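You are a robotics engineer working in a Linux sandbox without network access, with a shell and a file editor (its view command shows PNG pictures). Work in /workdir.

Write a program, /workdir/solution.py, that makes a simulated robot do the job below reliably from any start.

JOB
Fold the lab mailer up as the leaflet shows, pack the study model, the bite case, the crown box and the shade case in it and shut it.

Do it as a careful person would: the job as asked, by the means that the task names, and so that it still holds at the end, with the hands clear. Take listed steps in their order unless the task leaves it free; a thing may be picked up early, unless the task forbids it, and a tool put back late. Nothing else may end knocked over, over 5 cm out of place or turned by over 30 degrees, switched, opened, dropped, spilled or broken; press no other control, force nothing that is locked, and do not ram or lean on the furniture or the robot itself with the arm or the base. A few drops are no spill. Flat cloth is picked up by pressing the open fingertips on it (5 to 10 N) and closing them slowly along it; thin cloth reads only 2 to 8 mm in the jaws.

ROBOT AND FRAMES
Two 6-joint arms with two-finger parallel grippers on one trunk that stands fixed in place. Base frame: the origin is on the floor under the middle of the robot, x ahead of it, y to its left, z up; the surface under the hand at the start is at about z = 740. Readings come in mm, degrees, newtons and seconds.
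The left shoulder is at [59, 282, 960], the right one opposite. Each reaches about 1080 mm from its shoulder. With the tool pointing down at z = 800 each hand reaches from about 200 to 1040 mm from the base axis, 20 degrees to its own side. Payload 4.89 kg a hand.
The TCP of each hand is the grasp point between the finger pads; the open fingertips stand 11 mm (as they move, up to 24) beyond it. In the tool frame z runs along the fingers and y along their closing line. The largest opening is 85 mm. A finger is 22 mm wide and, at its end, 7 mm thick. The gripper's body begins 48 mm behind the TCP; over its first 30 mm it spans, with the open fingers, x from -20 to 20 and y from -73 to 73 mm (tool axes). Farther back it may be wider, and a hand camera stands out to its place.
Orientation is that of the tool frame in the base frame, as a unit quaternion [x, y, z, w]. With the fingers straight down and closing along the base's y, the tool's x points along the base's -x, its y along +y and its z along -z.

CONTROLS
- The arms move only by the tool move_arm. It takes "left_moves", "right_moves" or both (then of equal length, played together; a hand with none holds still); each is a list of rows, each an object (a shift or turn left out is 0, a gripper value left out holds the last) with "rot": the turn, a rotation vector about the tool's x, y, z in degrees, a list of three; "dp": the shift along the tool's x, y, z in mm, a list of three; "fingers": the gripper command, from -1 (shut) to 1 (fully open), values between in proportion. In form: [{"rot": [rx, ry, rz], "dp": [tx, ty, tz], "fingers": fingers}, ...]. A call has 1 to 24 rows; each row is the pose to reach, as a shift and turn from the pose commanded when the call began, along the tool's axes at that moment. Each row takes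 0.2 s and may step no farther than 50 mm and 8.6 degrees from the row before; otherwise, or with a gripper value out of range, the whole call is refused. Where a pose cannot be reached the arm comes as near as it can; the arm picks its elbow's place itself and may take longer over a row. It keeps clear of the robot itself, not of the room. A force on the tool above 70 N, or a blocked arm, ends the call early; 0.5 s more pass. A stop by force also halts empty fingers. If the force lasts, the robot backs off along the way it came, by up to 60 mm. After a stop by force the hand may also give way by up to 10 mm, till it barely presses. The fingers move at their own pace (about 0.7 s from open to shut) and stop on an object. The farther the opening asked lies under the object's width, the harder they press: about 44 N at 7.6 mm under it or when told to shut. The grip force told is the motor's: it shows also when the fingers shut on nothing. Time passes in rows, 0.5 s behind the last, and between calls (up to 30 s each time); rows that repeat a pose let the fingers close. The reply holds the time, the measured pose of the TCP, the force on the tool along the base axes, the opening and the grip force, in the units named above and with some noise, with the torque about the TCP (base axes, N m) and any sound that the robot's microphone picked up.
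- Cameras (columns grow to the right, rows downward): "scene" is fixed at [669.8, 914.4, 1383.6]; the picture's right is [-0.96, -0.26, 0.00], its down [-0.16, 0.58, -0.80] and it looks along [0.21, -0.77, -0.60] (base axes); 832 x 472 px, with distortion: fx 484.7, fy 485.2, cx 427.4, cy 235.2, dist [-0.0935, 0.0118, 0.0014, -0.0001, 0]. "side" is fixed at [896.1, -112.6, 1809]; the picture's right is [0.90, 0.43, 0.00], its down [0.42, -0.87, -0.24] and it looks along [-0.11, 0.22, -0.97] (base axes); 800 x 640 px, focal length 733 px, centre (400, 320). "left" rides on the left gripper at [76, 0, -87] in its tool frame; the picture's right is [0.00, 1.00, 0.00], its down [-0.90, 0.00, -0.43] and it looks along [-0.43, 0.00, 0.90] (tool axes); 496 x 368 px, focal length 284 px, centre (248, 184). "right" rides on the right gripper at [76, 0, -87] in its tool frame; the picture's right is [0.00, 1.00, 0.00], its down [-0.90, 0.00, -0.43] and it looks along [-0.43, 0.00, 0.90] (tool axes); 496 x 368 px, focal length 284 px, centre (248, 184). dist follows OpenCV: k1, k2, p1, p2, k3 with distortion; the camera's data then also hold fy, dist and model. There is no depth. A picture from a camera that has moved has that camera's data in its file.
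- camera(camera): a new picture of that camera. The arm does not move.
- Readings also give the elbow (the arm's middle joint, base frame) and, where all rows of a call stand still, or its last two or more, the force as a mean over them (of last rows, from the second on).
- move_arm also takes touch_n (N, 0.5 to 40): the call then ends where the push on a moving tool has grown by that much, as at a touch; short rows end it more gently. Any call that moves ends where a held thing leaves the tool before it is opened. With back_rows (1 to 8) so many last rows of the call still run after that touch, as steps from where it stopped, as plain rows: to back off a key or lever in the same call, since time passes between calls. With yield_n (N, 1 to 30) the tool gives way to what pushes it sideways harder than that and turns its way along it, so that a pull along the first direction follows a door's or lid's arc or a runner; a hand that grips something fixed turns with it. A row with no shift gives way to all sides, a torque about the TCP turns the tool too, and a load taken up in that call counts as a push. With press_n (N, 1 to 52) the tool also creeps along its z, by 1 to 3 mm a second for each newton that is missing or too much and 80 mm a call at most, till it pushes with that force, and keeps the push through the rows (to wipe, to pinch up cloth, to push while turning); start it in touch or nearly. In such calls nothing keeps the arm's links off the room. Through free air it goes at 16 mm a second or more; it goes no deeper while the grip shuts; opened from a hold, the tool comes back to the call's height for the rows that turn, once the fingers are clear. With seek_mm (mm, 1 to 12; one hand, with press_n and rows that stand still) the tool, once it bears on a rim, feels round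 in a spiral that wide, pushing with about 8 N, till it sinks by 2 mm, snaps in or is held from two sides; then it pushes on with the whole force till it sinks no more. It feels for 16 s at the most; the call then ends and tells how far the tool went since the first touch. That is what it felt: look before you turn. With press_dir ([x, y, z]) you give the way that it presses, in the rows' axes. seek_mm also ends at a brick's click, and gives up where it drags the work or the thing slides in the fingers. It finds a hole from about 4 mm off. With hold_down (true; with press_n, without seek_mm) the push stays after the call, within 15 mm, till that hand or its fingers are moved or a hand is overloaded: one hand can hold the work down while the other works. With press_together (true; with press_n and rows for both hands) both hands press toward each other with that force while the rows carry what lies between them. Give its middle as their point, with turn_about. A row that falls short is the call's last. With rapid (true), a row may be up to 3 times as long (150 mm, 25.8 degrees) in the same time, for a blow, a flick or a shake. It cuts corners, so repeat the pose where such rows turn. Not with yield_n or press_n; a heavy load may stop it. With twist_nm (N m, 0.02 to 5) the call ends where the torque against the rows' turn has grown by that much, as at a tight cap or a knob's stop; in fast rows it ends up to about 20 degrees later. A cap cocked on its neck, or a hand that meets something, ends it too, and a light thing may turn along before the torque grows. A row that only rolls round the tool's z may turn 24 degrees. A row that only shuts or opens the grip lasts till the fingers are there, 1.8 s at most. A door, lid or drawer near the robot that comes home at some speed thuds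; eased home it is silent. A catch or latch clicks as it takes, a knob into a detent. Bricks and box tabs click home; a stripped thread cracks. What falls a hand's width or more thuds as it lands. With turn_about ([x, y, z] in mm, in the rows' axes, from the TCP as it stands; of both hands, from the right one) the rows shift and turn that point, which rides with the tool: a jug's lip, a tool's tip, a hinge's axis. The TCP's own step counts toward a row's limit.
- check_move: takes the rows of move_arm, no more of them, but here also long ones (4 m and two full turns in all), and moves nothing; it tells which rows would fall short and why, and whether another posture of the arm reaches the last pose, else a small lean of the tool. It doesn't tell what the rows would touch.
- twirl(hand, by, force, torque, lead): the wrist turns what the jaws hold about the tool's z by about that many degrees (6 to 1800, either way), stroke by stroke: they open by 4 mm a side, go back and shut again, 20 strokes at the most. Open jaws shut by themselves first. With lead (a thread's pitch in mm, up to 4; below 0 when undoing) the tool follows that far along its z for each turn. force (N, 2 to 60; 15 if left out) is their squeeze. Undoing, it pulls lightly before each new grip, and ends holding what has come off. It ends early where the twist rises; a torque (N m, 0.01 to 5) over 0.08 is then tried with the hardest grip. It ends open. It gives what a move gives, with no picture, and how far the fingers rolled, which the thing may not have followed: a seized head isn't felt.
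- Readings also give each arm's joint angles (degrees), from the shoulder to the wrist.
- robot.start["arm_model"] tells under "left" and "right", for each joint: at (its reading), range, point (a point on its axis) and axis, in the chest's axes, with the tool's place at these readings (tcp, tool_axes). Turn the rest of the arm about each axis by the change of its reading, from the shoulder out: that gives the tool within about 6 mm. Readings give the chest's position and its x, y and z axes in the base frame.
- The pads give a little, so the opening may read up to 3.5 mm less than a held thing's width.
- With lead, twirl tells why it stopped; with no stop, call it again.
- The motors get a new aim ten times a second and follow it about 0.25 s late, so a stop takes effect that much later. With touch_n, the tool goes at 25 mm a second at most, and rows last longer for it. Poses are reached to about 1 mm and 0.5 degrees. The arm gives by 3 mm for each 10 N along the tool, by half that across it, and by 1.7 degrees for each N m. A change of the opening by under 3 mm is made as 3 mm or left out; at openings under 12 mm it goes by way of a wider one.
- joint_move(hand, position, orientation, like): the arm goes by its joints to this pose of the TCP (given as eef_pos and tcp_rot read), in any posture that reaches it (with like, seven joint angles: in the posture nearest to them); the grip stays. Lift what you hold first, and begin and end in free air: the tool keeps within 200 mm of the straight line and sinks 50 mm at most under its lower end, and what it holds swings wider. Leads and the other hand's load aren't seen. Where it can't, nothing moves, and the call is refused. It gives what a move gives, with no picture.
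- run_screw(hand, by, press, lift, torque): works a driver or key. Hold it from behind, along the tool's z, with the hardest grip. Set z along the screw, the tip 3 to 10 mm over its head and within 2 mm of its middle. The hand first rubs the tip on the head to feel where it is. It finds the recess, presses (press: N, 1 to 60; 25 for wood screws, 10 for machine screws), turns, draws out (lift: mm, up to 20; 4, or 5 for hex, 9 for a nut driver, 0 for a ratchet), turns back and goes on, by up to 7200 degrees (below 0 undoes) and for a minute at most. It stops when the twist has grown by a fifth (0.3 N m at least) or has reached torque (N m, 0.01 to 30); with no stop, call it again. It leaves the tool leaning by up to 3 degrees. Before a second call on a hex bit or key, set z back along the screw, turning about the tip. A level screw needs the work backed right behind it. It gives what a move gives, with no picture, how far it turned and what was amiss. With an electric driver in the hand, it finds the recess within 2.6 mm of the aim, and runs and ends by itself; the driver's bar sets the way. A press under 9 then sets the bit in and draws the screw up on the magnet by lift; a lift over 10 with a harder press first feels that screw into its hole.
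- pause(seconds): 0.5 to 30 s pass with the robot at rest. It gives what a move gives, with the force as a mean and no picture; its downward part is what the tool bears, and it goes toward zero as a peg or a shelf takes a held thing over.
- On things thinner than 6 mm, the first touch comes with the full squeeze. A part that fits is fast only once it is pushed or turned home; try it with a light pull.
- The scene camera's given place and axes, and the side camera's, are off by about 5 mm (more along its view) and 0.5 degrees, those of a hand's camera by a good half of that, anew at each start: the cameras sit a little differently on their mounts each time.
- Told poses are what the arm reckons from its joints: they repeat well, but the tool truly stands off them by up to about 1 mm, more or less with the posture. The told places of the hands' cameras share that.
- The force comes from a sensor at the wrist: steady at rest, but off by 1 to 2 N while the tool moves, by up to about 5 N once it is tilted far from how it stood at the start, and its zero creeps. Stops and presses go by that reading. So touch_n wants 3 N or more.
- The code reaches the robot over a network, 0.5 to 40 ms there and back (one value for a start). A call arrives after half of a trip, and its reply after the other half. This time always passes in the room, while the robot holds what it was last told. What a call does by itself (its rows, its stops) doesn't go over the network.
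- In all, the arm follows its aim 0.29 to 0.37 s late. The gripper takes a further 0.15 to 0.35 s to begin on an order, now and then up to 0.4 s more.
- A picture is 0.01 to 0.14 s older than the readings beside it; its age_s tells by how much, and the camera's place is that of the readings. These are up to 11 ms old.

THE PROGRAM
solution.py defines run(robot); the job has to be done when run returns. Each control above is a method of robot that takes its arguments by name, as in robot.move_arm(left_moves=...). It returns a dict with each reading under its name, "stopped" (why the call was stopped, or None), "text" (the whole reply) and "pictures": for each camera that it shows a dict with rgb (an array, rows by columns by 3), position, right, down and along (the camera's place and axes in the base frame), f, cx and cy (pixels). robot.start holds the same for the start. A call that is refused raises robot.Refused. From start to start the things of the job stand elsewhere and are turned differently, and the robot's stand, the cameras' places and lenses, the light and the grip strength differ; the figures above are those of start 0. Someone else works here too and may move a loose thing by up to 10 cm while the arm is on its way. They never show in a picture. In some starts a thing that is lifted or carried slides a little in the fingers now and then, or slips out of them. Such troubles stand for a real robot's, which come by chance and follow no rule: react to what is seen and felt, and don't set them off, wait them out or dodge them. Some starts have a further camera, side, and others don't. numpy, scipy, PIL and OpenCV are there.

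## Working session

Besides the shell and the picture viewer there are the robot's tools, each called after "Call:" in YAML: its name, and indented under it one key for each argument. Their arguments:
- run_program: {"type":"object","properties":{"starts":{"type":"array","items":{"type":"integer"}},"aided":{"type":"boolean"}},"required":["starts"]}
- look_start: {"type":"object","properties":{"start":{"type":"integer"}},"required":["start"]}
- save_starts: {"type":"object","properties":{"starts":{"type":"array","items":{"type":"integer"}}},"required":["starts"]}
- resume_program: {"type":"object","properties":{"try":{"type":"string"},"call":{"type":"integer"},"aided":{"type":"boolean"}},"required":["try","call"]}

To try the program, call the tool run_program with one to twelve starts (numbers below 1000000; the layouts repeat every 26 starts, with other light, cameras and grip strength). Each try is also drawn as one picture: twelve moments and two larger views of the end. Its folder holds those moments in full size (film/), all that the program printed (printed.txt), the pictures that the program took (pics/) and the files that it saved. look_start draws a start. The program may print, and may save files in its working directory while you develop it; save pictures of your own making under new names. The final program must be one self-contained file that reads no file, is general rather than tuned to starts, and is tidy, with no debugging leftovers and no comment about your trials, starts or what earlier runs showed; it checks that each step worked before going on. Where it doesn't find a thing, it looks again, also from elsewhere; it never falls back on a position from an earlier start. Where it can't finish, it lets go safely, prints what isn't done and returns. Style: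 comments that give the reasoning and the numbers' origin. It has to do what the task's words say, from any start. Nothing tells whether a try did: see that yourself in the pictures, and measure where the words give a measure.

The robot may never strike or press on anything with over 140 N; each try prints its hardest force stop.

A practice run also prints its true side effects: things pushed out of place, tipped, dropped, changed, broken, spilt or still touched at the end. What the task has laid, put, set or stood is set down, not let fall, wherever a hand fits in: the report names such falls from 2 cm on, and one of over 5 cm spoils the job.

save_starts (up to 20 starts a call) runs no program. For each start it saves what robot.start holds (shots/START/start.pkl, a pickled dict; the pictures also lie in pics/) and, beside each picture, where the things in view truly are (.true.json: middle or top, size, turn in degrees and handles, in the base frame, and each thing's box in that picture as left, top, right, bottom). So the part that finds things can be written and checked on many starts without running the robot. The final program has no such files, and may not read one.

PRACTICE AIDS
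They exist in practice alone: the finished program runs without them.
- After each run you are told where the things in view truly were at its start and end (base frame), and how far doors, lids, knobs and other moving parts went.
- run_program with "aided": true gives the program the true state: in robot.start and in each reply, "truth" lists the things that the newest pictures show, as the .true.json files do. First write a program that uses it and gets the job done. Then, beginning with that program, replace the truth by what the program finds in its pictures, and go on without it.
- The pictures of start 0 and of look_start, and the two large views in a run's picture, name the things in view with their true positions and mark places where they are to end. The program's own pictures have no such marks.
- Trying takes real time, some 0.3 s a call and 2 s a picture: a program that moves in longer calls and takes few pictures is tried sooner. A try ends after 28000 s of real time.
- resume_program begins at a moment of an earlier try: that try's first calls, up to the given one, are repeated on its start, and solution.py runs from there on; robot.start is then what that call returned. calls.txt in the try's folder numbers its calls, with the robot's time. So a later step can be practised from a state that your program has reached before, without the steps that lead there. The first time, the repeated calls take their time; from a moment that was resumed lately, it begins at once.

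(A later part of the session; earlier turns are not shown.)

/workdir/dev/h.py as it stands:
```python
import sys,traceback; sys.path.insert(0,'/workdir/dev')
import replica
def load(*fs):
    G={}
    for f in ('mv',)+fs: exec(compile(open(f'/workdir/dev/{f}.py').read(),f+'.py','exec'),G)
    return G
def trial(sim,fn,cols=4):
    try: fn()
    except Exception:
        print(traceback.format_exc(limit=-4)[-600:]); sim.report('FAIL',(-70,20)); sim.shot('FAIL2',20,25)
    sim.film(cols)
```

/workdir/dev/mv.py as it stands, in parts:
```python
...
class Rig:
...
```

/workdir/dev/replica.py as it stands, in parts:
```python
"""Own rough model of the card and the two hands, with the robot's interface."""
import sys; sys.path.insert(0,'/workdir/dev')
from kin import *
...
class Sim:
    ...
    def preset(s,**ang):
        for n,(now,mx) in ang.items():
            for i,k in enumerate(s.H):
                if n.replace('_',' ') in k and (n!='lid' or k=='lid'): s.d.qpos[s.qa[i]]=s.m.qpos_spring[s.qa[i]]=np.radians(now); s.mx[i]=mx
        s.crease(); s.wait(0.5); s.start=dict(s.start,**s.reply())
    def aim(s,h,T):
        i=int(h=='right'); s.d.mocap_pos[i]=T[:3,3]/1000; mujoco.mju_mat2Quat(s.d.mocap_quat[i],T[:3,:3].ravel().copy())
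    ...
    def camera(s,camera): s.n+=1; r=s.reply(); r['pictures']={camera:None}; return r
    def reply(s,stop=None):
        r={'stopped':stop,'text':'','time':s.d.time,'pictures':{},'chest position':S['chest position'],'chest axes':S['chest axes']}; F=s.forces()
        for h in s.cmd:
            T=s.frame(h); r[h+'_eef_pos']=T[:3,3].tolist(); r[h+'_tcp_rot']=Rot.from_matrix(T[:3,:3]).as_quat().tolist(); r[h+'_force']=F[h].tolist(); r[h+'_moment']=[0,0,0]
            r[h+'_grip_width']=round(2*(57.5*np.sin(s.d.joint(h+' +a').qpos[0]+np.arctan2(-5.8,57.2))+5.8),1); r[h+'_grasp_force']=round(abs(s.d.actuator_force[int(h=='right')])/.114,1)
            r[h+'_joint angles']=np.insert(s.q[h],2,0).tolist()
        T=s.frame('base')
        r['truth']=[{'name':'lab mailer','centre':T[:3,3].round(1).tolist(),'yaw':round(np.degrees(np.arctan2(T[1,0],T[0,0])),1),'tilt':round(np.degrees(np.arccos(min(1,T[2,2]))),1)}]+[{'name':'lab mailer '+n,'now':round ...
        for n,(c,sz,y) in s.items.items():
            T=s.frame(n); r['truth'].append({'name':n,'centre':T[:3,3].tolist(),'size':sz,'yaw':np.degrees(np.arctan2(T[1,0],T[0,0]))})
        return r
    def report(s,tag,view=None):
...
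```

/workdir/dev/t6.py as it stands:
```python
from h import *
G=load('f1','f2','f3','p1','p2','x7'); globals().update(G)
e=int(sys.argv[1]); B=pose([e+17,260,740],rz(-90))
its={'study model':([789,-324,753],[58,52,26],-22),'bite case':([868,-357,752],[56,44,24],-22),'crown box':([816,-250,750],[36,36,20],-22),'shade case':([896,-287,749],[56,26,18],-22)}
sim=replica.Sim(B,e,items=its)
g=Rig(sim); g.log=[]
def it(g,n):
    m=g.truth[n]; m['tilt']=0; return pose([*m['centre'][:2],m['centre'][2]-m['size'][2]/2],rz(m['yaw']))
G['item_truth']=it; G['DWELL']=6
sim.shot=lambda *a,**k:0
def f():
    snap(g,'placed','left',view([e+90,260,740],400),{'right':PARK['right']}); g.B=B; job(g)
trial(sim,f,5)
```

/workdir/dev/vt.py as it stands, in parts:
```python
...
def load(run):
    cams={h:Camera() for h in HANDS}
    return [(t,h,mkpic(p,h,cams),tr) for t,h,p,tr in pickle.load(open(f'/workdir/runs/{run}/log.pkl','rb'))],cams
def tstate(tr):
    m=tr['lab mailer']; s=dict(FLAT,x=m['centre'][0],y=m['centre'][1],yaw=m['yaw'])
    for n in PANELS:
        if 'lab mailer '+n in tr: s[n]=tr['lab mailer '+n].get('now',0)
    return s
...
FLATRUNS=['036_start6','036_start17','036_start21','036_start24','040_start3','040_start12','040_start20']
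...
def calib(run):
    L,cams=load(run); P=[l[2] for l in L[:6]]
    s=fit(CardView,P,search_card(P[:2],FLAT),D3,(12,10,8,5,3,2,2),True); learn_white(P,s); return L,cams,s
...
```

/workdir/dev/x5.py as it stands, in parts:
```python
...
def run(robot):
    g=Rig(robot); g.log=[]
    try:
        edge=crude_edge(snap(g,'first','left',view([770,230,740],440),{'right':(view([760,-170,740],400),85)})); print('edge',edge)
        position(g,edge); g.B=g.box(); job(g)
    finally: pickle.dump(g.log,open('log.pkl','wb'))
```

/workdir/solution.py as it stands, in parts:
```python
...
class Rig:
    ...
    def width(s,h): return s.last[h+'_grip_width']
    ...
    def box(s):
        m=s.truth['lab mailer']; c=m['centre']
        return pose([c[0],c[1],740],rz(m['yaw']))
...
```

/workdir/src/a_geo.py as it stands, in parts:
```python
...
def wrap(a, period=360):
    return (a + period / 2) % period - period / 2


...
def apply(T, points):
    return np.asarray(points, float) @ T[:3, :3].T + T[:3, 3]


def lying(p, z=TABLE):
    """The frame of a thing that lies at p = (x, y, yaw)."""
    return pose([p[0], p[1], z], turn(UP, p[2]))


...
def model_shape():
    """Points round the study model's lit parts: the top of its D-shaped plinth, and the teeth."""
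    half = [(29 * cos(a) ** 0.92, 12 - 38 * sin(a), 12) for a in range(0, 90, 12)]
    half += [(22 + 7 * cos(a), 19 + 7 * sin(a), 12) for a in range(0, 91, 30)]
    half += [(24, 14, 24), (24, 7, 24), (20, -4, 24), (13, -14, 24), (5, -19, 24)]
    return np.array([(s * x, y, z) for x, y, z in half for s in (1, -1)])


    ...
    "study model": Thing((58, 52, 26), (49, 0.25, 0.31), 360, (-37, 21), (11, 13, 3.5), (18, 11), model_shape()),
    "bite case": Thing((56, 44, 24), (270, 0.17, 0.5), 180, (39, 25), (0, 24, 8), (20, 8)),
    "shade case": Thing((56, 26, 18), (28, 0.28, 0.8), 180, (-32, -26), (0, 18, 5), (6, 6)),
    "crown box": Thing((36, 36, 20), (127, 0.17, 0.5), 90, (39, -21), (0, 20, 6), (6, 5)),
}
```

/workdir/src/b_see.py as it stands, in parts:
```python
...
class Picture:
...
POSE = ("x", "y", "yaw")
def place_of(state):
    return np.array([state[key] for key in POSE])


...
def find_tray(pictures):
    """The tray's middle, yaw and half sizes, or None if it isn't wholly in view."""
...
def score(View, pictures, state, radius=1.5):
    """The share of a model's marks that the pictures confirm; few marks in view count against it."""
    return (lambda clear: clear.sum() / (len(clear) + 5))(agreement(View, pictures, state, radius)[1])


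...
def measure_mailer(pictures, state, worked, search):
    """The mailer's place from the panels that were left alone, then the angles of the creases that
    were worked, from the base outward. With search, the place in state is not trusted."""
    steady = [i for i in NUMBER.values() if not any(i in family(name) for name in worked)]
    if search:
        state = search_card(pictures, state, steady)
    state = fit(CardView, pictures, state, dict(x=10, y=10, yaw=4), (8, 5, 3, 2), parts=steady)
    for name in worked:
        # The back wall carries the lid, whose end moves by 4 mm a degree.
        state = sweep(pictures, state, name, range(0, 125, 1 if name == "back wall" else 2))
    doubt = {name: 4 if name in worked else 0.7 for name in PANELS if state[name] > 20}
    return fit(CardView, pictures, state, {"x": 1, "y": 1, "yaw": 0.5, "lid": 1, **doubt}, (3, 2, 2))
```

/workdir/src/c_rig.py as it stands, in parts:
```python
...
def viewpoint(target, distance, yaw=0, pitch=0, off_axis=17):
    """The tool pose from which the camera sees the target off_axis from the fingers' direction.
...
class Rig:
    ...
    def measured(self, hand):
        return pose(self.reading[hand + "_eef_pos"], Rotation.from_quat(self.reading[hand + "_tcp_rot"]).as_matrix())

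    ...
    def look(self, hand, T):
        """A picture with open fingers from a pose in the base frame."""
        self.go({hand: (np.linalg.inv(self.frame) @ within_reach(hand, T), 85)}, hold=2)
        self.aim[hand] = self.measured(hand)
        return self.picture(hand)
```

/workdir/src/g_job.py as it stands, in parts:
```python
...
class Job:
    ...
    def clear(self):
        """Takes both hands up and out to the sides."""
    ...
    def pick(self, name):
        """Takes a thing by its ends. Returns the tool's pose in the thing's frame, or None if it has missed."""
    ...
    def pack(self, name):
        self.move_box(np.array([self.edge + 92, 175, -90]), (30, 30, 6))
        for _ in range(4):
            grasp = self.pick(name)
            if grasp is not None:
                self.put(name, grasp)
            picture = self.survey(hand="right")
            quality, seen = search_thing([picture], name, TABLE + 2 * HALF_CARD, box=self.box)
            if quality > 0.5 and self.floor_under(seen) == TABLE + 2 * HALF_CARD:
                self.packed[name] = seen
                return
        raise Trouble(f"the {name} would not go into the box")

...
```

```bash
cd /workdir && cat > dev/t8.py <<'E'
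# final code on the replica, vision replaced by truth
import sys,glob,traceback; sys.path.insert(0,'/workdir/dev')
import replica
for f in sorted(glob.glob('/workdir/src/*.py')): exec(compile(open(f).read(),f,'exec'))
np.set_printoptions(precision=1,suppress=True,linewidth=200)
e=int(sys.argv[1]); P0=[float(v) for v in sys.argv[2:5]] if len(sys.argv)>4 else [e+17,260,-90]
its={'study model':([789,-324,753],[58,52,26],-22),'bite case':([868,-357,752],[56,44,24],-22),'crown box':([816,-250,750],[36,36,20],-22),'shade case':([896,-287,749],[56,26,18],-22)}
sim=replica.Sim(lying(P0),e,items=its); sim.shot=lambda *a,**k:0
_m=sim.move_arm
def mv(**k):
    n=len(sim.latched); r=_m(**k)
    if len(sim.latched)>n: r['text']='heard: click, click'
    return r
sim.move_arm=mv
def tr(): return {t['name']:t for t in sim.reply()['truth']}
def tbox():
    t=tr(); m=t['lab mailer']; return dict(FLAT,x=m['centre'][0],y=m['centre'][1],yaw=m['yaw'],**{n:t['lab mailer '+n]['now'] for n in PANELS if n!='base'})
Rig.picture=lambda s,h:None
search_card=lambda *a:tbox(); fit=lambda V,p,s,*a,**k:s; score=lambda *a:1; learn_white=lambda *a:0
find_edge=lambda p:e; find_tray=lambda p:np.array([842,-305,-22,85,75.])
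def measure_mailer(*a): sim.report('survey'); return tbox()
def search_thing(p,n,z,**k):
    m=tr()[n]; return 1,dict(name=n,x=m['centre'][0],y=m['centre'][1],z=z,yaw=m['yaw'],swell=0)
_w=Rig.wait; Rig.wait=lambda s,t:_w(s,min(t,6))
run(sim); sim.report('end')
E
time python dev/t8.py 575 800 200 20 2>&1 | cut -c1-420
```

```text
Giving up: the arm the force on the tool passed its limit. Not done: fold up the back and front walls; fold in the ears; raise and roll the side walls; pack the study model; pack the bite case; pack the shade case; pack the crown box; fold the lid's wings and tuck flap; shut the lid.
== end t=32 [788.2 199.4 741.4] yaw 20.5 
     touch: L pad > table 23, R pad > table 50, L backing > tuck flap 11, R pad > L outer wall 0
real	0m11.572s
user	0m11.410s
sys	0m0.124s
```

```bash
cd /workdir
sed 's/^run(sim).*//' dev/t8.py > /tmp/t9.py && cat >> /tmp/t9.py <<'E'
_g=Rig.go
def go(s,ways,*a,**k):
    try: return _g(s,ways,*a,**k)
    finally: sim.report('go %s'%{h:(s.aim[h][:3,3].round(1),s.measured(h)[:3,3].round(1)) for h in ways})
Rig.go=go
run(sim)
E
python /tmp/t9.py 575 800 200 20 2>&1 | cut -c1-330 | tail -22; sed -n 29,68p dev/replica.py | cut -c1-260
```

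```text
== go {'left': (array([ 717.4,  230. , 1073.8]), array([ 717.4,  230. , 1073.8]))} t=3 [800.  200.  741.4] yaw 20.0 
== go {'left': (array([772.9, 334.5, 997.3]), array([772.9, 334.5, 997.3]))} t=5 [800.  200.  741.4] yaw 20.0 
== go {'left': (array([728.3, 221.7, 997.3]), array([728.3, 221.7, 997.3]))} t=9 [800.  200.  741.4] yaw 20.0 
== go {'left': (array([600., 400., 960.]), array([600., 400., 960.]))} t=11 [800.  200.  741.4] yaw 20.0 
== go {'right': (array([780. ,  30.7, 997.3]), array([780. ,  30.7, 997.3]))} t=14 [800.  200.  741.4] yaw 20.0 
== go {'right': (array([714.7,  54.6, 997.3]), array([714.7,  54.6, 997.3]))} t=18 [800.  200.  741.4] yaw 20.0 
== go {'left': (array([600. , 434.2, 993.6]), array([600. , 434.2, 993.6])), 'right': (array([600. , -34.2, 993.6]), array([600. , -34.1, 993.6]))} t=19 [800.  200.  741.4] yaw 20.0 
== go {'left': (array([807.9, 465.7, 834. ]), array([807.9, 465.7, 834. ])), 'right': (array([672.9,  70.5, 834. ]), array([672.9,  70.5, 834. ]))} t=23 [800.  200.  741.4] yaw 20.0 
== go {'left': (array([807.9, 465.7, 776. ]), array([807.9, 465.7, 776.1])), 'right': (array([672.9,  70.5, 776. ]), array([672.9,  70.5, 776.1]))} t=23 [800.  200.  741.4] yaw 20.0 
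== go {'left': (array([807.9, 465.7, 762.5]), array([807.9, 465.7, 764. ])), 'right': (array([672.9,  70.5, 762.5]), array([672.9,  70.5, 764. ]))} t=25 [800.  200.  741.4] yaw 20.0 
     touch: L pad > table 1, R pad > table 1
== go {'left': (array([803.4, 456.1, 762.5]), array([804. , 457.5, 764. ])), 'right': (array([677.4,  80.1, 762.5]), array([676.8,  78.7, 764. ]))} t=26 [800.  200.  741.4] yaw 20.0 
     touch: L pad > table 23, R pad > table 28
== go {'left': (array([786.9, 455.4, 764.1]), array([786.9, 455.4, 764.1])), 'right': (array([661.4,  79.4, 764. ]), array([661.4,  79.4, 764. ]))} t=26 [788.7 199.2 741.6] yaw 20.6 
     touch: L pad > table 12, R pad > table 50, L backing > tuck flap 11, R pad > L outer wall 0
Giving up: the arm the force on the tool passed its limit. Not done: fold up the back and front walls; fold in the ears; raise and roll the side walls; pack the study model; pack the bite case; pack the shade case; pack the crown box; fold the lid's wings and tuck flap; shut the lid.
== go {'left': (array([786.8, 455.5, 794.1]), array([786.1, 455.4, 792.5]))} t=27 [788.4 199.2 741.4] yaw 20.6 
     touch: R pad > table 7, L backing > tuck flap 8
== go {'right': (array([661.3,  79.4, 794. ]), array([659.9,  79.5, 792.5]))} t=28 [788.2 199.4 741.4] yaw 20.5 
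     touch: R pad > table 4
== go {'left': (array([786.8, 455.5, 864.1]), array([786.3, 455.2, 862.5])), 'right': (array([661.3,  79.4, 864. ]), array([660.3,  79.5, 862.5]))} t=29 [788.2 199.4 741.4] yaw 20.5 
== go {'left': (array([600. , 434.2, 993.6]), array([599.8, 433.7, 992.4])), 'right': (array([600. , -34.2, 993.6]), array([599.9, -34. , 992.5]))} t=32 [788.2 199.4 741.4] yaw 20.5 
def build(B,edge,items):
    meshes=[]
    def geom(name,v,o=(0,0,0),extra=''):
        v=(np.array(v,float)-o)/1000; k=len(meshes)
        meshes.append(f'<mesh name="m{k}" vertex="{" ".join("%.6f"%x for x in v.ravel())}"/>')
        return f'<geom name="{name}" type="mesh" mesh="m{k}" {extra}/>'
    f=lambda v:' '.join('%.6f'%(x/1000) for x in v)
    def body(n):
        par,piv,ax,poly,L=PAN[n]; o=np.array([*piv,0.])
        s=geom(n,[(x,y,z) for x,y in poly for z in(-TH,TH)],o,'density="165" friction="0.45" priority="1"')
        s+=''.join(body(c) for c in PAN if PAN[c][0]==n)
        if par is None:
            q=Rot.from_matrix(B[:3,:3]).as_quat()
            return f'<body name="{n}" pos="{f(B[:3,3]+[0,0,TH])}" quat="{q[3]} {q[0]} {q[1]} {q[2]}"><joint type="free" armature="1e-5"/>{s}</body>'
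        return f'<body name="{n}" pos="{f(o-[*PAN[par][1],0])}"><joint name="{n}" axis="{ax[0]} {ax[1]} 0" stiffness="1" damping="{L*3e-5}" armature="3e-5" range="-170 178"/>{s}</body>'
    hands='';eq='';act=''
    for i,h in enumerate(('left','right')):
        ct=f'contype="{2<<i}" conaffinity="{1+(4>>i)}" mass="0.02"'
        s=geom(h+' palm',prism([(18,-48),(-18,-48),(40,-80),(-40,-80),(38,-92),(-38,-92)],(-20,20)),extra=ct)
        s+=f'<geom name="{h} wrist" type="cylinder" size="0.038 0.09" pos="0 0 -0.18" {ct}/><geom name="{h} housing" type="box" size="0.011 0.019 0.02" pos="-0.045 0 -0.094" {ct}/>'
        s+=f'<geom name="{h} camera" type="box" size="0.014 0.014 0.014" pos="0.081 0 -0.097" euler="0 -25 0" {ct}/><geom name="{h} stalk" type="capsule" size="0.005" fromto="0.035 0 -0.12 0.07 0 -0.103" {ct}/>'
        for sg in(1,-1):
            m=lambda v:[(x,sg*y,z) for x,y,z in v]; n=f'{h} {"+-"[sg<0]}'
            o1=np.array([0,sg*13.2,-77.5]); o2=np.array([0,sg*7.4,-20.3]); o3=np.array([0,sg*30.6,-83.5]); o4=np.array([0,sg*55.5,-63.8])
            J=lambda k:f'<joint name="{n}{k}" axis="{-sg} 0 0" armature="0.002" damping="0.1" {"range=%s0 90%s solreflimit=%s0.003 1%s solimplimit=%s0.99 0.999 0.001%s"%(("\x22",)*6) if k=="a" else ""}/>'
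            s+=f'<body pos="{f(o1)}" gravcomp="1">{J("a")}'+geom(n+'link',m(bar((13.2,-77.5),(7.4,-20.3),6,(-17,17))),o1,ct)+f'<body pos="{f(o2-o1)}" gravcomp="1">{J("b")}'
            s+=geom(n+'pad',m(prism([(0,24),(4.4,24),(5,-13),(0,-13)],(-11,11))),o2,ct)+geom(n+'backing',m(prism([(4,23.5),(10,17.5),(12,15.5),(12.5,-17),(4,-17)],(-7.5,7.5))),o2,ct)
            s+=geom(n+'knuckle',m(bar((7.4,-20.3),(25,-26),6,(-10,10))),o2,ct)+'</body></body>'
            s+=f'<body pos="{f(o3)}" gravcomp="1">{J("c")}'+geom(n+'driver',m(bar((30.6,-83.5),(55.5,-63.8),6,(-8,8))),o3,ct)+f'<body pos="{f(o4-o3)}" gravcomp="1">{J("d")}'+geom(n+'coupler',m(bar((55.5,-63.8),(25,-26),6,(-11,11))),o4,ct)+'</body></body>'
            for k,c in(('a',1),('b',-1),('c',1),('d',0)):
                if n+k!=h+' +a': eq+=f'<joint joint1="{n}{k}" joint2="{h} +a" polycoef="0 {c} 0 0 0" solref="0.003 1" solimp="0.99 0.999 0.001"/>'
        hands+=f'<body name="{h} aim" mocap="true"/><body name="{h}" gravcomp="1"><joint name="{h}" type="free"/><inertial pos="0 0 0" mass="1" diaginertia="0.01 0.01 0.01"/>{s}</body>'
        eq+=f'<weld body1="{h} aim" body2="{h}" solref="-2000 -130" solimp="0.5 0.5 0.001" torquescale="1.5"/>'
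        act+=f'<position name="{h}" joint="{h} +a" kp="90" kv="1.5" forcerange="-5 5"/>'
    its=''
    for n,(c,sz,yaw) in items.items():
        its+=f'<body name="{n}" pos="{f(c)}" euler="0 0 {yaw}"><freejoint/><geom name="{n}" type="box" size="{f(np.array(sz)/2)}" mass="0.03"/></body>'
    b=body('base')
    return f'''<mujoco><option timestep="0.001" integrator="implicitfast" cone="elliptic" impratio="20" noslip_iterations="4"/><default><geom solref="0.003 1" solimp="0.95 0.99 0.001"/></default>
<worldbody><geom name="table" type="box" size="0.4 0.7 0.015" pos="{edge/1000+0.4} 0.25 0.725"/><geom name="TRAY ZONE" type="box" size="0.2 0.15 0.017" pos="{edge/1000+0.23} {-0.14 if not items else -5} 0.757"/>{b}{its}{hands}</worldbody><asset>{"".join(meshes
```

```bash
cd /workdir && grep -h " leg " runs/040_start*/printed.txt | cut -c1-120 | head -6; time python dev/t8.py 575 2>&1 | cut -c1-520
```

```text
[17] leg left p [672.8 486.3 763.7] err [-0.3  0.1  1.2] 0.2 F [1.2 0.2 2.8] w 0.0 27.5
[17] leg right p [625.4  92.5 763.2] err [ 0.3 -0.1  0.7] 0.4 F [ 1.9 -0.5  2.2] w 0.0 27.4
[19] leg left p [896.9 335.1 763.6] err [-0.4  0.6  1.1] 0.4 F [-0.6  2.   3.2] w 0.0 27.0
[19] leg right p [543.  154.6 762.2] err [-1.   0.2 -0.3] 0.2 F [-0.6 -0.5  0.1] w 0.0 27.2
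[27] leg left p [869.8 351.4 763.7] err [-0.2  0.4  1.2] 0.2 F [0.2 1.6 2.7] w 0.0 24.9
[27] leg right p [560.1 103.  763.3] err [-0.4  0.   0.8] 0.4 F [ 1.6 -1.4  2.1] w 0.0 27.3
== survey t=51 [587.  263.9 741.4] yaw -90.9 BW=79/140 lid=-0/9 LBE=-2/13 RBE=-4/15
     touch: R pad > front wall 1, L backing > tuck flap 4, R pad > base 42, L pad > tuck flap 2, L pad > lid 28, R housing > lid 4, L pad > back wall 22
== survey t=82 [588.6 263.9 741.4] yaw -92.2 FW=80/138 BW=79/140 lid=-0/9 LFE=-0/10 LBE=-2/13 RFE=-0/10 RBE=-4/15
     touch: L housing > lid 0, L housing > back wall 0, L pad > base 27, R pad > front wall 30, L backing > base 7
     WARN: L cam/R hand 9, L hand/R hand 9
== survey t=115 [589.6 264.3 741.5] yaw -90.6 FW=80/138 BW=79/140 lid=-0/9 LFE=-0/10 LBE=-2/13 RFE=91/161 RBE=91/162
     touch: L pad > base 40, R pad > R back ear 3, R backing > R back ear 3, R pad > R front ear 3, R backing > R front ear 2
== survey t=150 [591.  263.8 741.5] yaw -92.6 FW=80/138 BW=79/140 lid=-0/9 LFE=92/162 LBE=91/162 RFE=91/161 RBE=91/162
     touch: R pad > base 39, L pad > L back ear 3, L backing > L back ear 2, L pad > L front ear 3, L backing > L front ear 3
Stopped a fold: the arm the force on the tool passed its limit.
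== survey t=195 [608.2 181.4 741.5] yaw -79.0 FW=80/138 BW=79/140 lid=-0/9 LFE=93/168 LBE=94/164 LOW=78/144 LWT=-1/13 LIW=-0/11 RFE=91/161 RBE=91/162
     touch: R pad > base 58, L pad > L front ear 17, L pad > L back ear 8, L backing > L inner wall 15, L pad > L inner wall 15, R coupler > L inner wall 8, L pad > L wall top 11, L pad > L outer wall 43, R driver > L inner wall 2, L backing > L outer wall 46, L coupler > L inner wall 11, L coupler > L wall top 5, L camera > front wall 15, L pad > table 37
== survey t=211 [592.  259.7 741.6] yaw -90.1 FW=80/138 BW=79/140 lid=-0/9 LFE=93/168 LBE=94/164 LOW=78/144 LWT=-1/13 LIW=-0/11 RFE=91/161 RBE=91/162
     touch: R pad > front wall 18
Stopped a fold: the side wall stands half rolled.
== survey t=215 [592.  259.7 741.6] yaw -90.1 FW=80/138 BW=79/140 lid=-0/9 LFE=93/168 LBE=94/164 LOW=78/144 LWT=-1/13 LIW=-0/11 RFE=91/161 RBE=91/162
Stopped a fold: the side wall stands half rolled.
== survey t=219 [592.  259.7 741.6] yaw -90.1 FW=80/138 BW=79/140 lid=-0/9 LFE=93/168 LBE=94/164 LOW=78/144 LWT=-1/13 LIW=-0/11 RFE=91/161 RBE=91/162
Giving up: the card does not stay folded. Not done: raise and roll the side walls; pack the study model; pack the bite case; pack the shade case; pack the crown box; fold the lid's wings and tuck flap; shut the lid.
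== end t=221 [592.  259.7 741.6] yaw -90.1 FW=80/138 BW=79/140 lid=-0/9 LFE=93/168 LBE=94/164 LOW=78/144 LWT=-1/13 LIW=-0/11 RFE=91/161 RBE=91/162
real	0m32.941s
user	0m32.775s
sys	0m0.051s
```

```bash
cd /workdir && sed 's/^run(sim).*//' dev/t8.py > /tmp/t9.py && cat >> /tmp/t9.py <<'E'
_g=Rig.go; _r=roll_side
def go(s,ways,*a,**k):
    try: return _g(s,ways,*a,**k)
    finally: sim.report('L%d %s'%(sys._getframe(1).f_lineno,{h:(np.linalg.inv(s.frame)@s.measured(h))[:3,3].round(0).tolist() for h in ways}))
def roll_side(*a):
    Rig.go=go
    try: _r(*a)
    finally: sys.exit()
run(sim)
E
python /tmp/t9.py 575 2>&1 | cut -c1-330 | tail -32; grep -n "def raise_walls" -A75 src/e_fold.py | grep "rig\.\(go\|feel\)" | cut -c1-110; timeout 200 python dev/t6.py 575 2>&1 | grep -A1 -E "== (raised|up|opened|60|vertical|pressed)" | cut -c1-300 | head -24
```

```text
== survey t=150 [591.  263.8 741.5] yaw -92.6 FW=80/138 BW=79/140 lid=-0/9 LFE=92/162 LBE=91/162 RFE=91/161 RBE=91/162
     touch: R pad > base 39, L pad > L back ear 3, L backing > L back ear 2, L pad > L front ear 3, L backing > L front ear 3
== L171 {'left': [-204.0, -60.0, 150.0], 'right': [61.0, -6.0, 133.0]} t=153 [591.  263.8 741.5] yaw -92.6 FW=80/138 BW=79/140 lid=-0/9 LFE=92/162 LBE=91/162 RFE=91/161 RBE=91/162
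== L57 {'right': [40.0, 14.0, 32.0]} t=154 [591.  263.8 741.5] yaw -92.6 FW=80/138 BW=79/140 lid=-0/9 LFE=92/162 LBE=91/162 RFE=91/161 RBE=91/162
== L140 {'left': [-103.0, -2.0, 85.0]} t=159 [590.8 263.7 741.4] yaw -92.6 FW=80/138 BW=79/140 lid=-0/9 LFE=92/162 LBE=91/162 RFE=91/161 RBE=91/162
     touch: R pad > base 38
== L141 {'left': [-103.0, -1.0, 80.0]} t=159 [590.8 263.7 741.3] yaw -92.6 FW=81/138 BW=79/140 lid=-0/9 LFE=92/162 LBE=91/162 RFE=91/161 RBE=91/162
     touch: R pad > base 36, L pad > L front ear 17
== L142 {'left': [-104.0, -3.0, 74.0]} t=163 [590.4 263.7 741.3] yaw -92.3 FW=91/138 BW=86/140 lid=-0/9 LFE=92/162 LBE=89/162 RFE=91/161 RBE=91/162
     touch: R pad > base 36, L pad > L front ear 17, L pad > L back ear 8
== L143 {'left': [-104.0, -2.0, 123.0]} t=163 [590.5 263.7 741.4] yaw -92.3 FW=80/138 BW=79/140 lid=-0/9 LFE=92/162 LBE=91/162 RFE=91/161 RBE=91/162
     touch: R pad > base 35, L pad > L front ear 9, L pad > L back ear 8
== L178 {'left': [-264.0, -48.0, 4.0]} t=167 [590.7 263.6 741.4] yaw -92.3 FW=80/138 BW=79/140 lid=-0/9 LFE=92/162 LBE=91/162 RFE=91/161 RBE=91/162
     touch: R pad > base 39
== L121 {'left': [-229.0, -48.0, -21.0]} t=169 [590.7 263.6 741.4] yaw -92.3 FW=80/138 BW=79/140 lid=-0/9 LFE=92/162 LBE=91/162 RFE=91/161 RBE=91/162
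     touch: R pad > base 37
== L180 {'left': [-116.0, -2.0, 117.0]} t=173 [590.4 263.5 741.4] yaw -92.1 FW=80/138 BW=79/140 lid=-0/9 LFE=92/162 LBE=91/162 LOW=91/91 LWT=4/7 LIW=3/7 RFE=91/161 RBE=91/162
     touch: R pad > base 40, L backing > L inner wall 2, L pad > L inner wall 2
== L183 {'left': [-130.0, 2.0, 93.0]} t=175 [590.3 263.5 741.4] yaw -91.9 FW=80/138 BW=79/140 lid=-0/9 LFE=92/162 LBE=91/162 LOW=87/91 LWT=4/7 LIW=3/7 RFE=91/161 RBE=91/162
     touch: R pad > base 38, L pad > L inner wall 1
== L184 {'left': [-94.0, 0.0, 86.0]} t=178 [590.2 263.4 741.4] yaw -91.8 FW=70/138 BW=68/140 lid=-0/9 LFE=136/162 LBE=134/162 LOW=110/110 LWT=8/12 LIW=7/10 RFE=91/161 RBE=91/162
     touch: R pad > base 37, L pad > L inner wall 4
== L185 {'left': [-77.0, -4.0, 72.0]} t=180 [590.  263.2 741.3] yaw -91.7 FW=57/138 BW=54/140 lid=-0/9 LFE=162/162 LBE=160/162 LOW=138/138 LWT=-2/12 LIW=-8/10 RFE=91/161 RBE=91/162
     touch: R pad > base 37, L pad > L inner wall 15, R coupler > L inner wall 7, L backing > L inner wall 15
== L186 {'left': [-84.0, -4.0, 57.0]} t=181 [590.6 262.9 741.3] yaw -91.7 FW=56/138 BW=52/140 lid=-0/9 LFE=164/164 LBE=161/162 LOW=140/140 LWT=-8/12 LIW=-7/10 RFE=91/161 RBE=91/162
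     touch: R pad > base 35, L pad > L inner wall 4, L backing > L inner wall 15, R coupler > L inner wall 8, L pad > L wall top 11, L pad > L outer wall 22
== L187 {'left': [-90.0, 24.0, 45.0]} t=182 [592.7 260.5 741.3] yaw -92.0 FW=52/138 BW=49/140 lid=-0/9 LFE=165/168 LBE=163/164 LOW=143/144 LWT=-12/12 LIW=-11/11 RFE=91/161 RBE=91/162
     touch: R pad > base 52, L pad > L outer wall 43, R coupler > L inner wall 7, R driver > L inner wall 1
== L190 {'left': [-95.0, 27.0, 50.0]} t=185 [592.9 258.5 741.4] yaw -92.7 FW=65/138 BW=63/140 lid=-0/9 LFE=143/168 LBE=140/164 LOW=119/144 LWT=6/13 LIW=6/11 RFE=91/161 RBE=91/162
     touch: R pad > base 48, L pad > L outer wall 42, R coupler > L inner wall 7, R driver > L inner wall 2, L backing > L outer wall 9, L coupler > L inner wall 3
== L191 {'left': [-96.0, 27.0, 38.0]} t=186 [592.9 258.6 741.4] yaw -92.7 FW=62/138 BW=60/140 lid=-0/9 LFE=146/168 LBE=145/164 LOW=125/144 LWT=3/13 LIW=3/11 RFE=91/161 RBE=91/162
     touch: R pad > base 37, L coupler > L inner wall 4, L coupler > L wall top 5, L backing > L outer wall 10, R coupler > L inner wall 0
140-    rig.go({hand: [shift(rig.at(hand), 40 * UP), on_ears(start, 40, 4), on_ears(start, 6, 4)]})
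141-    rig.go({hand: on_ears(start, -2, 4)}, step=4, hold=1)
142-    rig.go({hand: [on_ears(a, np.interp(a, [70, 90], [-2, -3]), np.interp(a, [70, 90], [4, -2])) for a in 
143-    rig.go({hand: on_ears(90, 50, 0)})
171-    rig.go({near: (tip([s * 190, -60, 130], from_side(s, 55)), 0), far: (tip([-s * 60, 0, 110], from_side(
178-    rig.go({near: [(shift(beside, 90 * UP), 0), shift(beside, 25 * UP)]})
179-    rig.feel({near: [beside, under(-4)]})
180-    rig.go({near: [under(a) for a in span(-4, 94, 6)]})
183-    rig.go({near: [one_jaw(1, (100, 107.4), 25, opening) for opening in span(4, 52, 8)]}, hold=2)
184-    rig.go({near: [over(b) for b in span(0, 60, 7)]})
185-    rig.go({near: [one_jaw(-1, (100.5, 48), pitch, 52) for pitch in span(50, 90, 6)]})
186-    rig.go({near: [one_jaw(-1, (100.5, 48 - 18 * t), 90, 52 - 16 * t) for t in span(0, 1, 0.25)]}, step=6)
187-    rig.go({near: [astride(30 - 11 * t, 36 - 8 * t, t) for t in span(0, 1, 0.2)]})
190-        rig.go({near: [astride(19 + 12 * t, 28 - 26 * t) for t in np.linspace(0, 1, 7)]}, hold=3)
191-        rig.go({near: astride(17, 6)}, step=6)
193-        rig.go({near: astride(25, 6)}, step=6)
196-        rig.go({near: astride(19, 28)}, hold=2)
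198-    rig.go({near: 60}, hold=1)
199-    rig.go({near: shift(rig.at(near), 70 * UP)})
== raised t=151 [591.4 263.3 741.3] yaw -91.5 FW=91/142 BW=86/140 lid=-0/9 LFE=93/163 LBE=90/163 RFE=92/163 RBE=91/162
     touch: R pad > base 37, L pad > L front ear 18, L pad > L back ear 7
--
== up t=160 [591.4 263.1 741.4] yaw -91.3 FW=83/142 BW=79/140 lid=-0/9 LFE=92/163 LBE=91/163 LOW=91/91 LWT=4/7 LIW=3/7 RFE=92/163 RBE=91/162
     touch: R pad > base 40, L backing > L inner wall 2, L pad > L inner wall 2
== opened t=162 [591.4 263.1 741.4] yaw -91.2 FW=83/142 BW=79/140 lid=-0/9 LFE=92/163 LBE=91/163 LOW=87/91 LWT=4/7 LIW=3/7 RFE=92/163 RBE=91/162
     touch: R pad > base 39, L pad > L inner wall 1
== 60 t=164 [591.3 263.  741.4] yaw -91.1 FW=73/142 BW=71/140 lid=0/9 LFE=133/163 LBE=129/163 LOW=105/105 LWT=19/22 LIW=8/10 RFE=92/163 RBE=91/162
     touch: R pad > base 39, L pad > L inner wall 4
== vertical t=166 [591.2 262.8 741.3] yaw -91.1 FW=58/142 BW=54/140 lid=-0/9 LFE=162/163 LBE=160/163 LOW=138/138 LWT=3/22 LIW=-11/11 RFE=92/163 RBE=91/162
     touch: R pad > base 39, L pad > L inner wall 16, R coupler > L inner wall 8, R driver > L inner wall 1, L backing > L inner wall 6
```

```bash
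cd /workdir && sed 's/^run(sim).*//' dev/t8.py > dev/t9.py && cat >> dev/t9.py <<'E'
sim.preset(front_wall=(89,142),back_wall=(89,142),ear=(90,162),outer_wall=(90,100),wall_top=(91,100),inner_wall=(88,100))
_s=Job.steps; Job.steps=lambda s:_s(s)[4:]
_i=Job.__init__
def init(s,r): _i(s,r); s.box=tbox(); s.edge=e; s.tray=find_tray(0)
Job.__init__=init
run(sim); sim.report('end'); print({n:apply(np.linalg.inv(lying(place_of(tbox()))),tr()[n]['centre']) for n in its})
E
python dev/t9.py 575 2>&1 | cut -c1-420
cat > dev/dbg.py <<'E'


# ---------------- development wrapper
import pickle, sys, traceback
np.set_printoptions(precision=1, suppress=True, linewidth=200)
TRUTH, LOG, NCALL, JOB = {}, [], [0], []
def _ab(n): return ''.join(w[0] for w in n.split()).upper() if ' ' in n else n
def tplace(n='lab mailer'):
    m = TRUTH.get(n)
    return None if m is None else np.array([*m['centre'][:2], m['yaw']], float)
def tline():
    if 'lab mailer' not in TRUTH: return ''
    return f"{tplace()} " + ' '.join(f"{_ab(n[11:])}={t['now']:.0f}" for n, t in sorted(TRUTH.items()) if abs(t.get('now', 0)) > 2.5)
class Spy:
    def __init__(s, robot): s.r = robot; s.Refused = robot.Refused; s.start = robot.start; s.take(robot.start); s.out = open('trace.txt', 'w')
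    def take(s, rep):
        t = rep.get('truth') or []
        for x in (t.get('things', t) if isinstance(t, dict) else t): TRUTH[x['name']] = x
    def __getattr__(s, name):
        def call(**k):
            NCALL[0] += 1; before = {n: tplace(n) for n in [*THINGS, 'lab mailer', 'yellow job tray']}
            rep = getattr(s.r, name)(**k); s.take(rep)
            f = sys._getframe(1)
            while f.f_code.co_name in ('play', 'go', 'feel', 'press', 'wait', 'picture', 'look', 'spy_picture'): f = f.f_back
            extra = [l[:160] for l in rep.get('text', '').split('\n') if l and not re.match(r'(time|left|right|chest|stopped|truth|taken)', l) or 'out of reach' in l]
            if rep.get('stopped') and 'as much as' not in rep['stopped']: extra.append(rep['stopped'][:130])
            if extra: print(f'  [{NCALL[0]}] {f.f_code.co_name}:{f.f_lineno}', extra)
            if 'left_force' in rep:
                print(f"[{NCALL[0]}] t={rep['time']:.0f} {f.f_code.co_name}:{f.f_lineno}", 'touch' if rep.get('stopped') else '', tline(), '| F', np.array(rep['left_force']), np.array(rep['right_force']), 'w', rep['left_grip_width'], rep['right_grip_width'], rep['right_grasp_force'],
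                      *[f"{_ab(n)}{np.array(TRUTH[n]['centre'])}/{TRUTH[n].get('tilt')}" for n in THINGS if before[n] is not None and f.f_code.co_name in ('pick', 'put', 'find') and abs(before[n] - tplace(n)).max() > .9], 'tcp', np.array(rep['right_eef_pos']), file=s.out, flush=True)
            s.t = rep.get('time', 0)
            return rep
        return call
def spy_picture(self, hand):
    shot = self.robot.camera(camera=hand)["pictures"][hand]; f = sys._getframe(1)
    while f.f_code.co_name in ('look', '<listcomp>'): f = f.f_back
    LOG.append(dict(tag=f.f_code.co_name, name=f.f_locals.get('name'), worked=list(f.f_locals.get('worked', ())), n=NCALL[0], hand=hand, shot={**shot, 'rgb': cv2.imencode('.png', shot['rgb'])[1]}, tool=self.measured(hand), w=self.width(hand), truth=dict(TRUTH), box=dict(JOB[0].box)))
    return Picture(shot, self.cameras[hand], self.measured(hand), self.width(hand))
Rig.picture = spy_picture
_init, _survey, _find, _steps, _run, _study, _there = Job.__init__, Job.survey, Job.find, Job.steps, run, Job.study_table, Job.blank_is_there
def init(s, robot): _init(s, robot); JOB.append(s)
def survey(s, worked=(), hand='left'):
    n = len(LOG); p = _survey(s, worked, hand); t = tplace()
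    print(f"[{NCALL[0]}] survey x{len(LOG) - n} q={score(CardView, [p], s.box):.2f}", place_of(s.box), 'err', '' if t is None else wrap(place_of(s.box) - t),
          ' '.join(f"{_ab(k)}={s.box[k]:.0f}/{TRUTH.get('lab mailer ' + k, {}).get('now', -1):.0f}" for k in worked))
    return p
def find(s, name):
    n = len(LOG); seen = _find(s, name); t = tplace(name)
    print(f"[{NCALL[0]}] find x{len(LOG) - n} {name}", place_of(seen), seen['z'], 'err', '' if t is None else wrap(place_of(seen) - t, THINGS[name].period))
    return seen
def study(s):
    _study(s); print('table', place_of(s.box), tplace(), 'edge', s.edge, 'tray', s.tray, *[c.error for c in s.rig.cameras.values()])
def there(s):
    r = _there(s)
    if not r: print(f'[{NCALL[0]}] blank not there', place_of(s.box), tplace())
    return r
Job.__init__, Job.survey, Job.find, Job.study_table, Job.blank_is_there = init, survey, find, study, there
def run(robot):
    try: _run(Spy(robot))
    except Exception: traceback.print_exc(file=sys.stdout)
    finally:
        j = JOB[0]; print('end', tline())
        pickle.dump(dict(log=LOG, cams={h: (c.error, c.white) for h, c in j.rig.cameras.items()}, edge=j.edge, tray=j.tray), open('log.pkl', 'wb'))
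E
cat > mk.sh <<'E'
#!/bin/bash
cd /workdir; (cat src/*.py; for f in "$@"; do cat dev/$f.py; done) > solution.py; python -m py_compile solution.py
E
./mk.sh dbg; wc solution.py; df -h /workdir | tail -1; python -c "import pyflakes" 2>&1
```

```text
   (latched left [-225.3    0.     0. ] )
   (latched right [225.3   0.    0. ] )
== survey t=17 [666.9 175.  741.6] yaw -90.0 FW=89/142 BW=89/142 LFE=90/162 LBE=90/162 LOW=90/100 LWT=90/100 LIW=90/100 RFE=90/162 RBE=90/162 ROW=90/100 RWT=90/100 RIW=90/100
     touch: R pad > front wall 26
Giving up: the arm the force on the tool passed its limit. Not done: pack the study model; pack the bite case; pack the shade case; pack the crown box; fold the lid's wings and tuck flap; shut the lid.
The hands could not be cleared: the arm the force on the tool passed its limit.
== end t=44 [666.9 175.  741.6] yaw -90.0 FW=89/142 BW=89/142 LFE=90/162 LBE=90/162 LOW=90/100 LWT=90/100 LIW=90/100 RFE=90/162 RBE=90/162 ROW=90/100 RWT=90/100 RIW=90/100
     touch: R pad > study model 9, R housing > lid 0, R wrist > L camera 16
     WARN: L cam/R w3 -49, L hand/R w3 -20, L hand/R w2 -12, L hand/R hand -32, L cam/R w2 -42, L cam/R hand -35
{'study model': array([-36.2,  21. ,  15.9]), 'bite case': array([532. , 201.1,  12. ]), 'crown box': array([425. , 149.1,  10. ]), 'shade case': array([462. , 229.1,   9. ])}
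 1490  9781 73433 solution.py
/dev/vda        252G  2.0G   80G   3% /
Traceback (most recent call last):
  File "<string>", line 1, in <module>
    import pyflakes
ModuleNotFoundError: No module named 'pyflakes'
```

```bash
cd /workdir && python - <<'E'
s=open('src/g_job.py').read()
s=s.replace('''        for _ in range(4):
            grasp = self.pick(name)''','''        for _ in range(4):
            self.clear()
            grasp = self.pick(name)''')
open('src/g_job.py','w').write(s)
E
python dev/t9.py 575 2>&1 | cut -c1-420; python dev/t9.py 622 2>&1 | grep -E "WARN|Giving|shut|Stopped"; ./mk.sh dbg; wc -l src/*
```

```text
   (latched left [-225.3    0.     0. ] )
   (latched right [225.3   0.    0. ] )
== survey t=17 [666.9 175.  741.6] yaw -90.0 FW=89/142 BW=89/142 LFE=90/162 LBE=90/162 LOW=90/100 LWT=90/100 LIW=90/100 RFE=90/162 RBE=90/162 ROW=90/100 RWT=90/100 RIW=90/100
     touch: R pad > front wall 26
== survey t=49 [666.9 175.  741.6] yaw -90.0 FW=89/142 BW=89/142 LFE=90/162 LBE=90/162 LOW=90/100 LWT=90/100 LIW=90/100 RFE=90/162 RBE=90/162 ROW=90/100 RWT=90/100 RIW=90/100
     touch: R pad > study model 9, R housing > lid 0
== survey t=81 [667.  175.  741.6] yaw -90.0 FW=89/142 BW=89/142 LFE=90/162 LBE=90/162 LOW=90/100 LWT=90/100 LIW=90/100 RFE=90/162 RBE=90/162 ROW=90/100 RWT=90/100 RIW=90/100
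     touch: R pad > bite case 9
== survey t=112 [667.  175.  741.5] yaw -90.0 FW=89/142 BW=89/142 LFE=90/162 LBE=90/162 LOW=90/100 LWT=90/100 LIW=90/100 RFE=90/162 RBE=90/162 ROW=90/100 RWT=90/100 RIW=90/100
     touch: R pad > shade case 9
== survey t=140 [667.  175.1 741.5] yaw -89.9 FW=89/142 BW=89/142 LFE=90/162 LBE=90/162 LOW=90/100 LWT=90/100 LIW=90/100 RFE=90/162 RBE=90/162 ROW=90/100 RWT=90/100 RIW=90/100
     touch: R pad > crown box 8
== survey t=182 [666.8 174.8 741.5] yaw -90.0 FW=89/142 BW=90/142 TF=58/108 LFE=90/162 LBE=90/162 LLW=108/180 LOW=90/100 LWT=90/100 LIW=90/100 RFE=90/162 RBE=90/162 RLW=112/180 ROW=90/100 RWT=90/100 RIW=90/100
     touch: L pad > tuck flap 11, L pad > lid 22, R backing > R lid wing 3, R pad > R lid wing 17, R pad > lid 29, L backing > L lid wing 3, L pad > L lid wing 6
== survey t=223 [666.1 175.2 741.6] yaw -89.4 FW=85/142 BW=91/142 lid=83/91 TF=95/113 LFE=90/162 LBE=90/162 LLW=108/180 LOW=90/100 LWT=90/100 LIW=90/100 RFE=89/162 RBE=90/162 RLW=120/180 ROW=90/100 RWT=90/100 RIW=90/100
     touch: R pad > R wall top 11, L backing > lid 4, L pad > lid 14, L pad > tuck flap 7
== survey t=264 [665.3 175.2 741.5] yaw -88.9 FW=85/142 BW=91/142 lid=83/91 TF=94/113 LFE=90/162 LBE=90/162 LLW=108/180 LOW=90/100 LWT=90/100 LIW=90/100 RFE=89/162 RBE=90/162 RLW=119/180 ROW=90/100 RWT=90/100 RIW=90/100
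     touch: R pad > R wall top 9, L pad > lid 11
== survey t=307 [665.3 175.3 741.6] yaw -88.3 FW=85/142 BW=91/142 lid=83/91 TF=94/113 LFE=90/162 LBE=90/162 LLW=108/180 LOW=90/100 LWT=90/100 LIW=90/100 RFE=90/162 RBE=90/162 RLW=118/180 ROW=90/100 RWT=90/100 RIW=90/100
     touch: R pad > R wall top 9, L pad > lid 14
Giving up: the card does not stay folded. Not done: shut the lid.
== end t=309 [665.3 175.3 741.5] yaw -88.3 FW=85/142 BW=91/142 lid=83/91 TF=94/113 LFE=90/162 LBE=90/162 LLW=108/180 LOW=90/100 LWT=90/100 LIW=90/100 RFE=90/162 RBE=90/162 RLW=118/180 ROW=90/100 RWT=90/100 RIW=90/100
{'study model': array([-33.2,  15.2,  16. ]), 'bite case': array([23.8, 32.5, 14.9]), 'crown box': array([ 56.1, -30.8,  12.9]), 'shade case': array([  9.5, -31.6,  11.9])}
Giving up: the card does not stay folded. Not done: shut the lid.
  221 src/a_geo.py
  365 src/b_see.py
  142 src/c_rig.py
  115 src/d_slide.py
  299 src/e_fold.py
   10 src/f_grip.py
  276 src/g_job.py
 1428 total
```

```bash
cd /workdir && cat > dev/v8.py <<'E'
exec(open('/workdir/dev/vt.py').read())
EARS=[f'{s} {w} ear' for s in('left','right') for w in('front','back')]
for run in FLATRUNS[4:]:
    L,cams,s=calib(run)
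    for i,(t,h,p,tr) in enumerate(L):
        if t not in('moved','placed','back','walls','ears') or (L[i-1][0]==t!='moved'): continue
        T=tstate(tr); w={'back':['back wall'],'walls':['back wall','front wall'],'ears':['back wall','front wall']+EARS}.get(t,[])
        for search in(False,True):
            t0=time.time(); g=dict(T,**{n:85 for n in w}); g['x']+=40 if search else 5; g['yaw']+=20 if search else 2
            e=measure_mailer([p],g,w,search); print(run,t,search,place_of(e)-place_of(T),[round(e[n]-T[n]) for n in w],'%.2f %.1fs'%(score(CardView,[p],e),time.time()-t0))
L,cams=load('039_start23')
for t,h,p,tr in L:
    if t in('box','flaps','shut'):
        T=tstate(tr); T.update({n:90 for n in EARS}); g=dict(T); g['x']+=40; g['yaw']+=20
        print(t,place_of(search_card([p],g))-place_of(T))
E
python dev/v8.py
```

```text
040_start3 moved False [-0.75 -0.62  0.28] [] 0.93 0.1s
040_start3 moved True [-0.75 -0.62  0.28] [] 0.93 0.4s
040_start3 placed False [-0.88 -0.22  0.11] [] 0.96 0.1s
040_start3 placed True [-0.88 -0.22  0.11] [] 0.96 0.5s
040_start3 back False [-0.17  0.1  -0.37] [0] 0.91 0.8s
040_start3 back True [-0.17  0.1  -0.37] [0] 0.91 0.9s
040_start3 walls False [-0.61  0.2  -0.48] [0, 0] 0.92 1.2s
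040_start3 walls True [-0.61  0.2  -0.47] [0, 0] 0.92 1.3s
040_start3 ears False [-1.09 -0.44  0.47] [0, 0, 1, 1, 0, 0] 0.93 2.6s
040_start3 ears True [-1.09 -0.44  0.47] [0, 0, 1, 1, 0, 0] 0.93 2.7s
040_start12 moved False [-0.45  0.83  0.02] [] 0.98 0.1s
040_start12 moved True [-0.45  0.83  0.02] [] 0.98 0.5s
040_start12 moved False [-0.61  0.11  0.02] [] 0.92 0.1s
040_start12 moved True [-0.61  0.11  0.02] [] 0.92 0.5s
040_start12 placed False [0.11 0.34 0.04] [] 0.94 0.1s
040_start12 placed True [0.11 0.34 0.04] [] 0.94 0.5s
040_start12 back False [-0.59  0.51  0.39] [0] 0.91 0.8s
040_start12 back True [-0.59  0.51  0.39] [0] 0.91 1.0s
040_start12 walls False [-0.07  0.52  0.33] [0, 0] 0.93 1.2s
040_start12 walls True [-0.07  0.52  0.33] [0, 0] 0.93 1.3s
040_start12 ears False [ 0.32 -0.08  0.29] [0, -1, 1, 1, 0, 0] 0.92 2.5s
040_start12 ears True [ 0.32 -0.08  0.29] [0, -1, 1, 1, 0, 0] 0.92 2.7s
040_start20 moved False [ 0.11 -0.42  0.42] [] 0.93 0.1s
040_start20 moved True [ 0.11 -0.42  0.42] [] 0.93 0.5s
040_start20 placed False [ 0.17  0.17 -0.2 ] [] 0.94 0.1s
040_start20 placed True [ 0.17  0.17 -0.2 ] [] 0.94 0.5s
040_start20 back False [0.46 0.2  0.47] [0] 0.91 0.8s
040_start20 back True [0.46 0.2  0.47] [0] 0.91 0.9s
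040_start20 walls False [ 0.19 -0.43  0.37] [1, -1] 0.90 1.1s
040_start20 walls True [ 0.19 -0.42  0.37] [1, -1] 0.90 1.3s
040_start20 ears False [-0.09  0.24  0.34] [0, 0, 1, 1, 0, 0] 0.91 2.5s
040_start20 ears True [-0.09  0.24  0.34] [0, 0, 1, 1, 0, 0] 0.91 2.6s
box [-8.  2. -2.]
flaps [-14.   4.   4.]
flaps [-2. -2.  0.]
shut [1. 1. 0.]
shut [1. 1. 0.]
```

```bash
cd /workdir && sed -i 's/state = fit(CardView, pictures, state, dict(x=10, y=10, yaw=4), (8, 5, 3, 2), parts=steady)/state = fit(CardView, pictures, state, dict(x=10, y=10, yaw=4), (14, 10) * search + (8, 5, 3, 2), parts=steady)/' src/b_see.py && cat > dev/crutch.py <<'E'
# falls back on the truth where vision fails, and says so
_sv, _fd, _st = Job.survey, Job.find, search_thing
def csurvey(s, worked=(), hand='left'):
    try: p = _sv(s, worked, hand)
    except Trouble as t: print('CRUTCH survey', t); p = s.rig.look(hand, viewpoint((s.box['x'], s.box['y'], TABLE + 30), 380, 0, -8))
    t = tplace()
    if (abs(wrap(place_of(s.box) - t)) > (3, 3, 2)).any(): print('CRUTCH place'); s.box = {**s.box, **dict(zip(POSE, t))}
    for k in worked:
        a = TRUTH.get('lab mailer ' + k, {}).get('now')
        if a is not None and abs(a - s.box[k]) > 4: print('CRUTCH angle', k, s.box[k], a); s.box[k] = a
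    return p
def cthing(pictures, name, z, **known):
    q, seen = _st(pictures, name, z, **known); t = tplace(name); f = sys._getframe(1).f_code.co_name
    if t is None: return q, seen
    e = None if seen is None else wrap(place_of(seen) - t, np.array([1e4, 1e4, THINGS[name].period]))
    print(f'   {f} {name} q={q:.2f} err', e)
    if q < .56 or (abs(e) > (4, 4, 8)).any():
        print('CRUTCH thing'); return 1, dict(known, name=name, x=t[0], y=t[1], yaw=t[2], z=z, swell=0)
    return q, seen
Job.survey, search_thing = csurvey, cthing
E
./mk.sh dbg crutch
```

```text
(no output)
```

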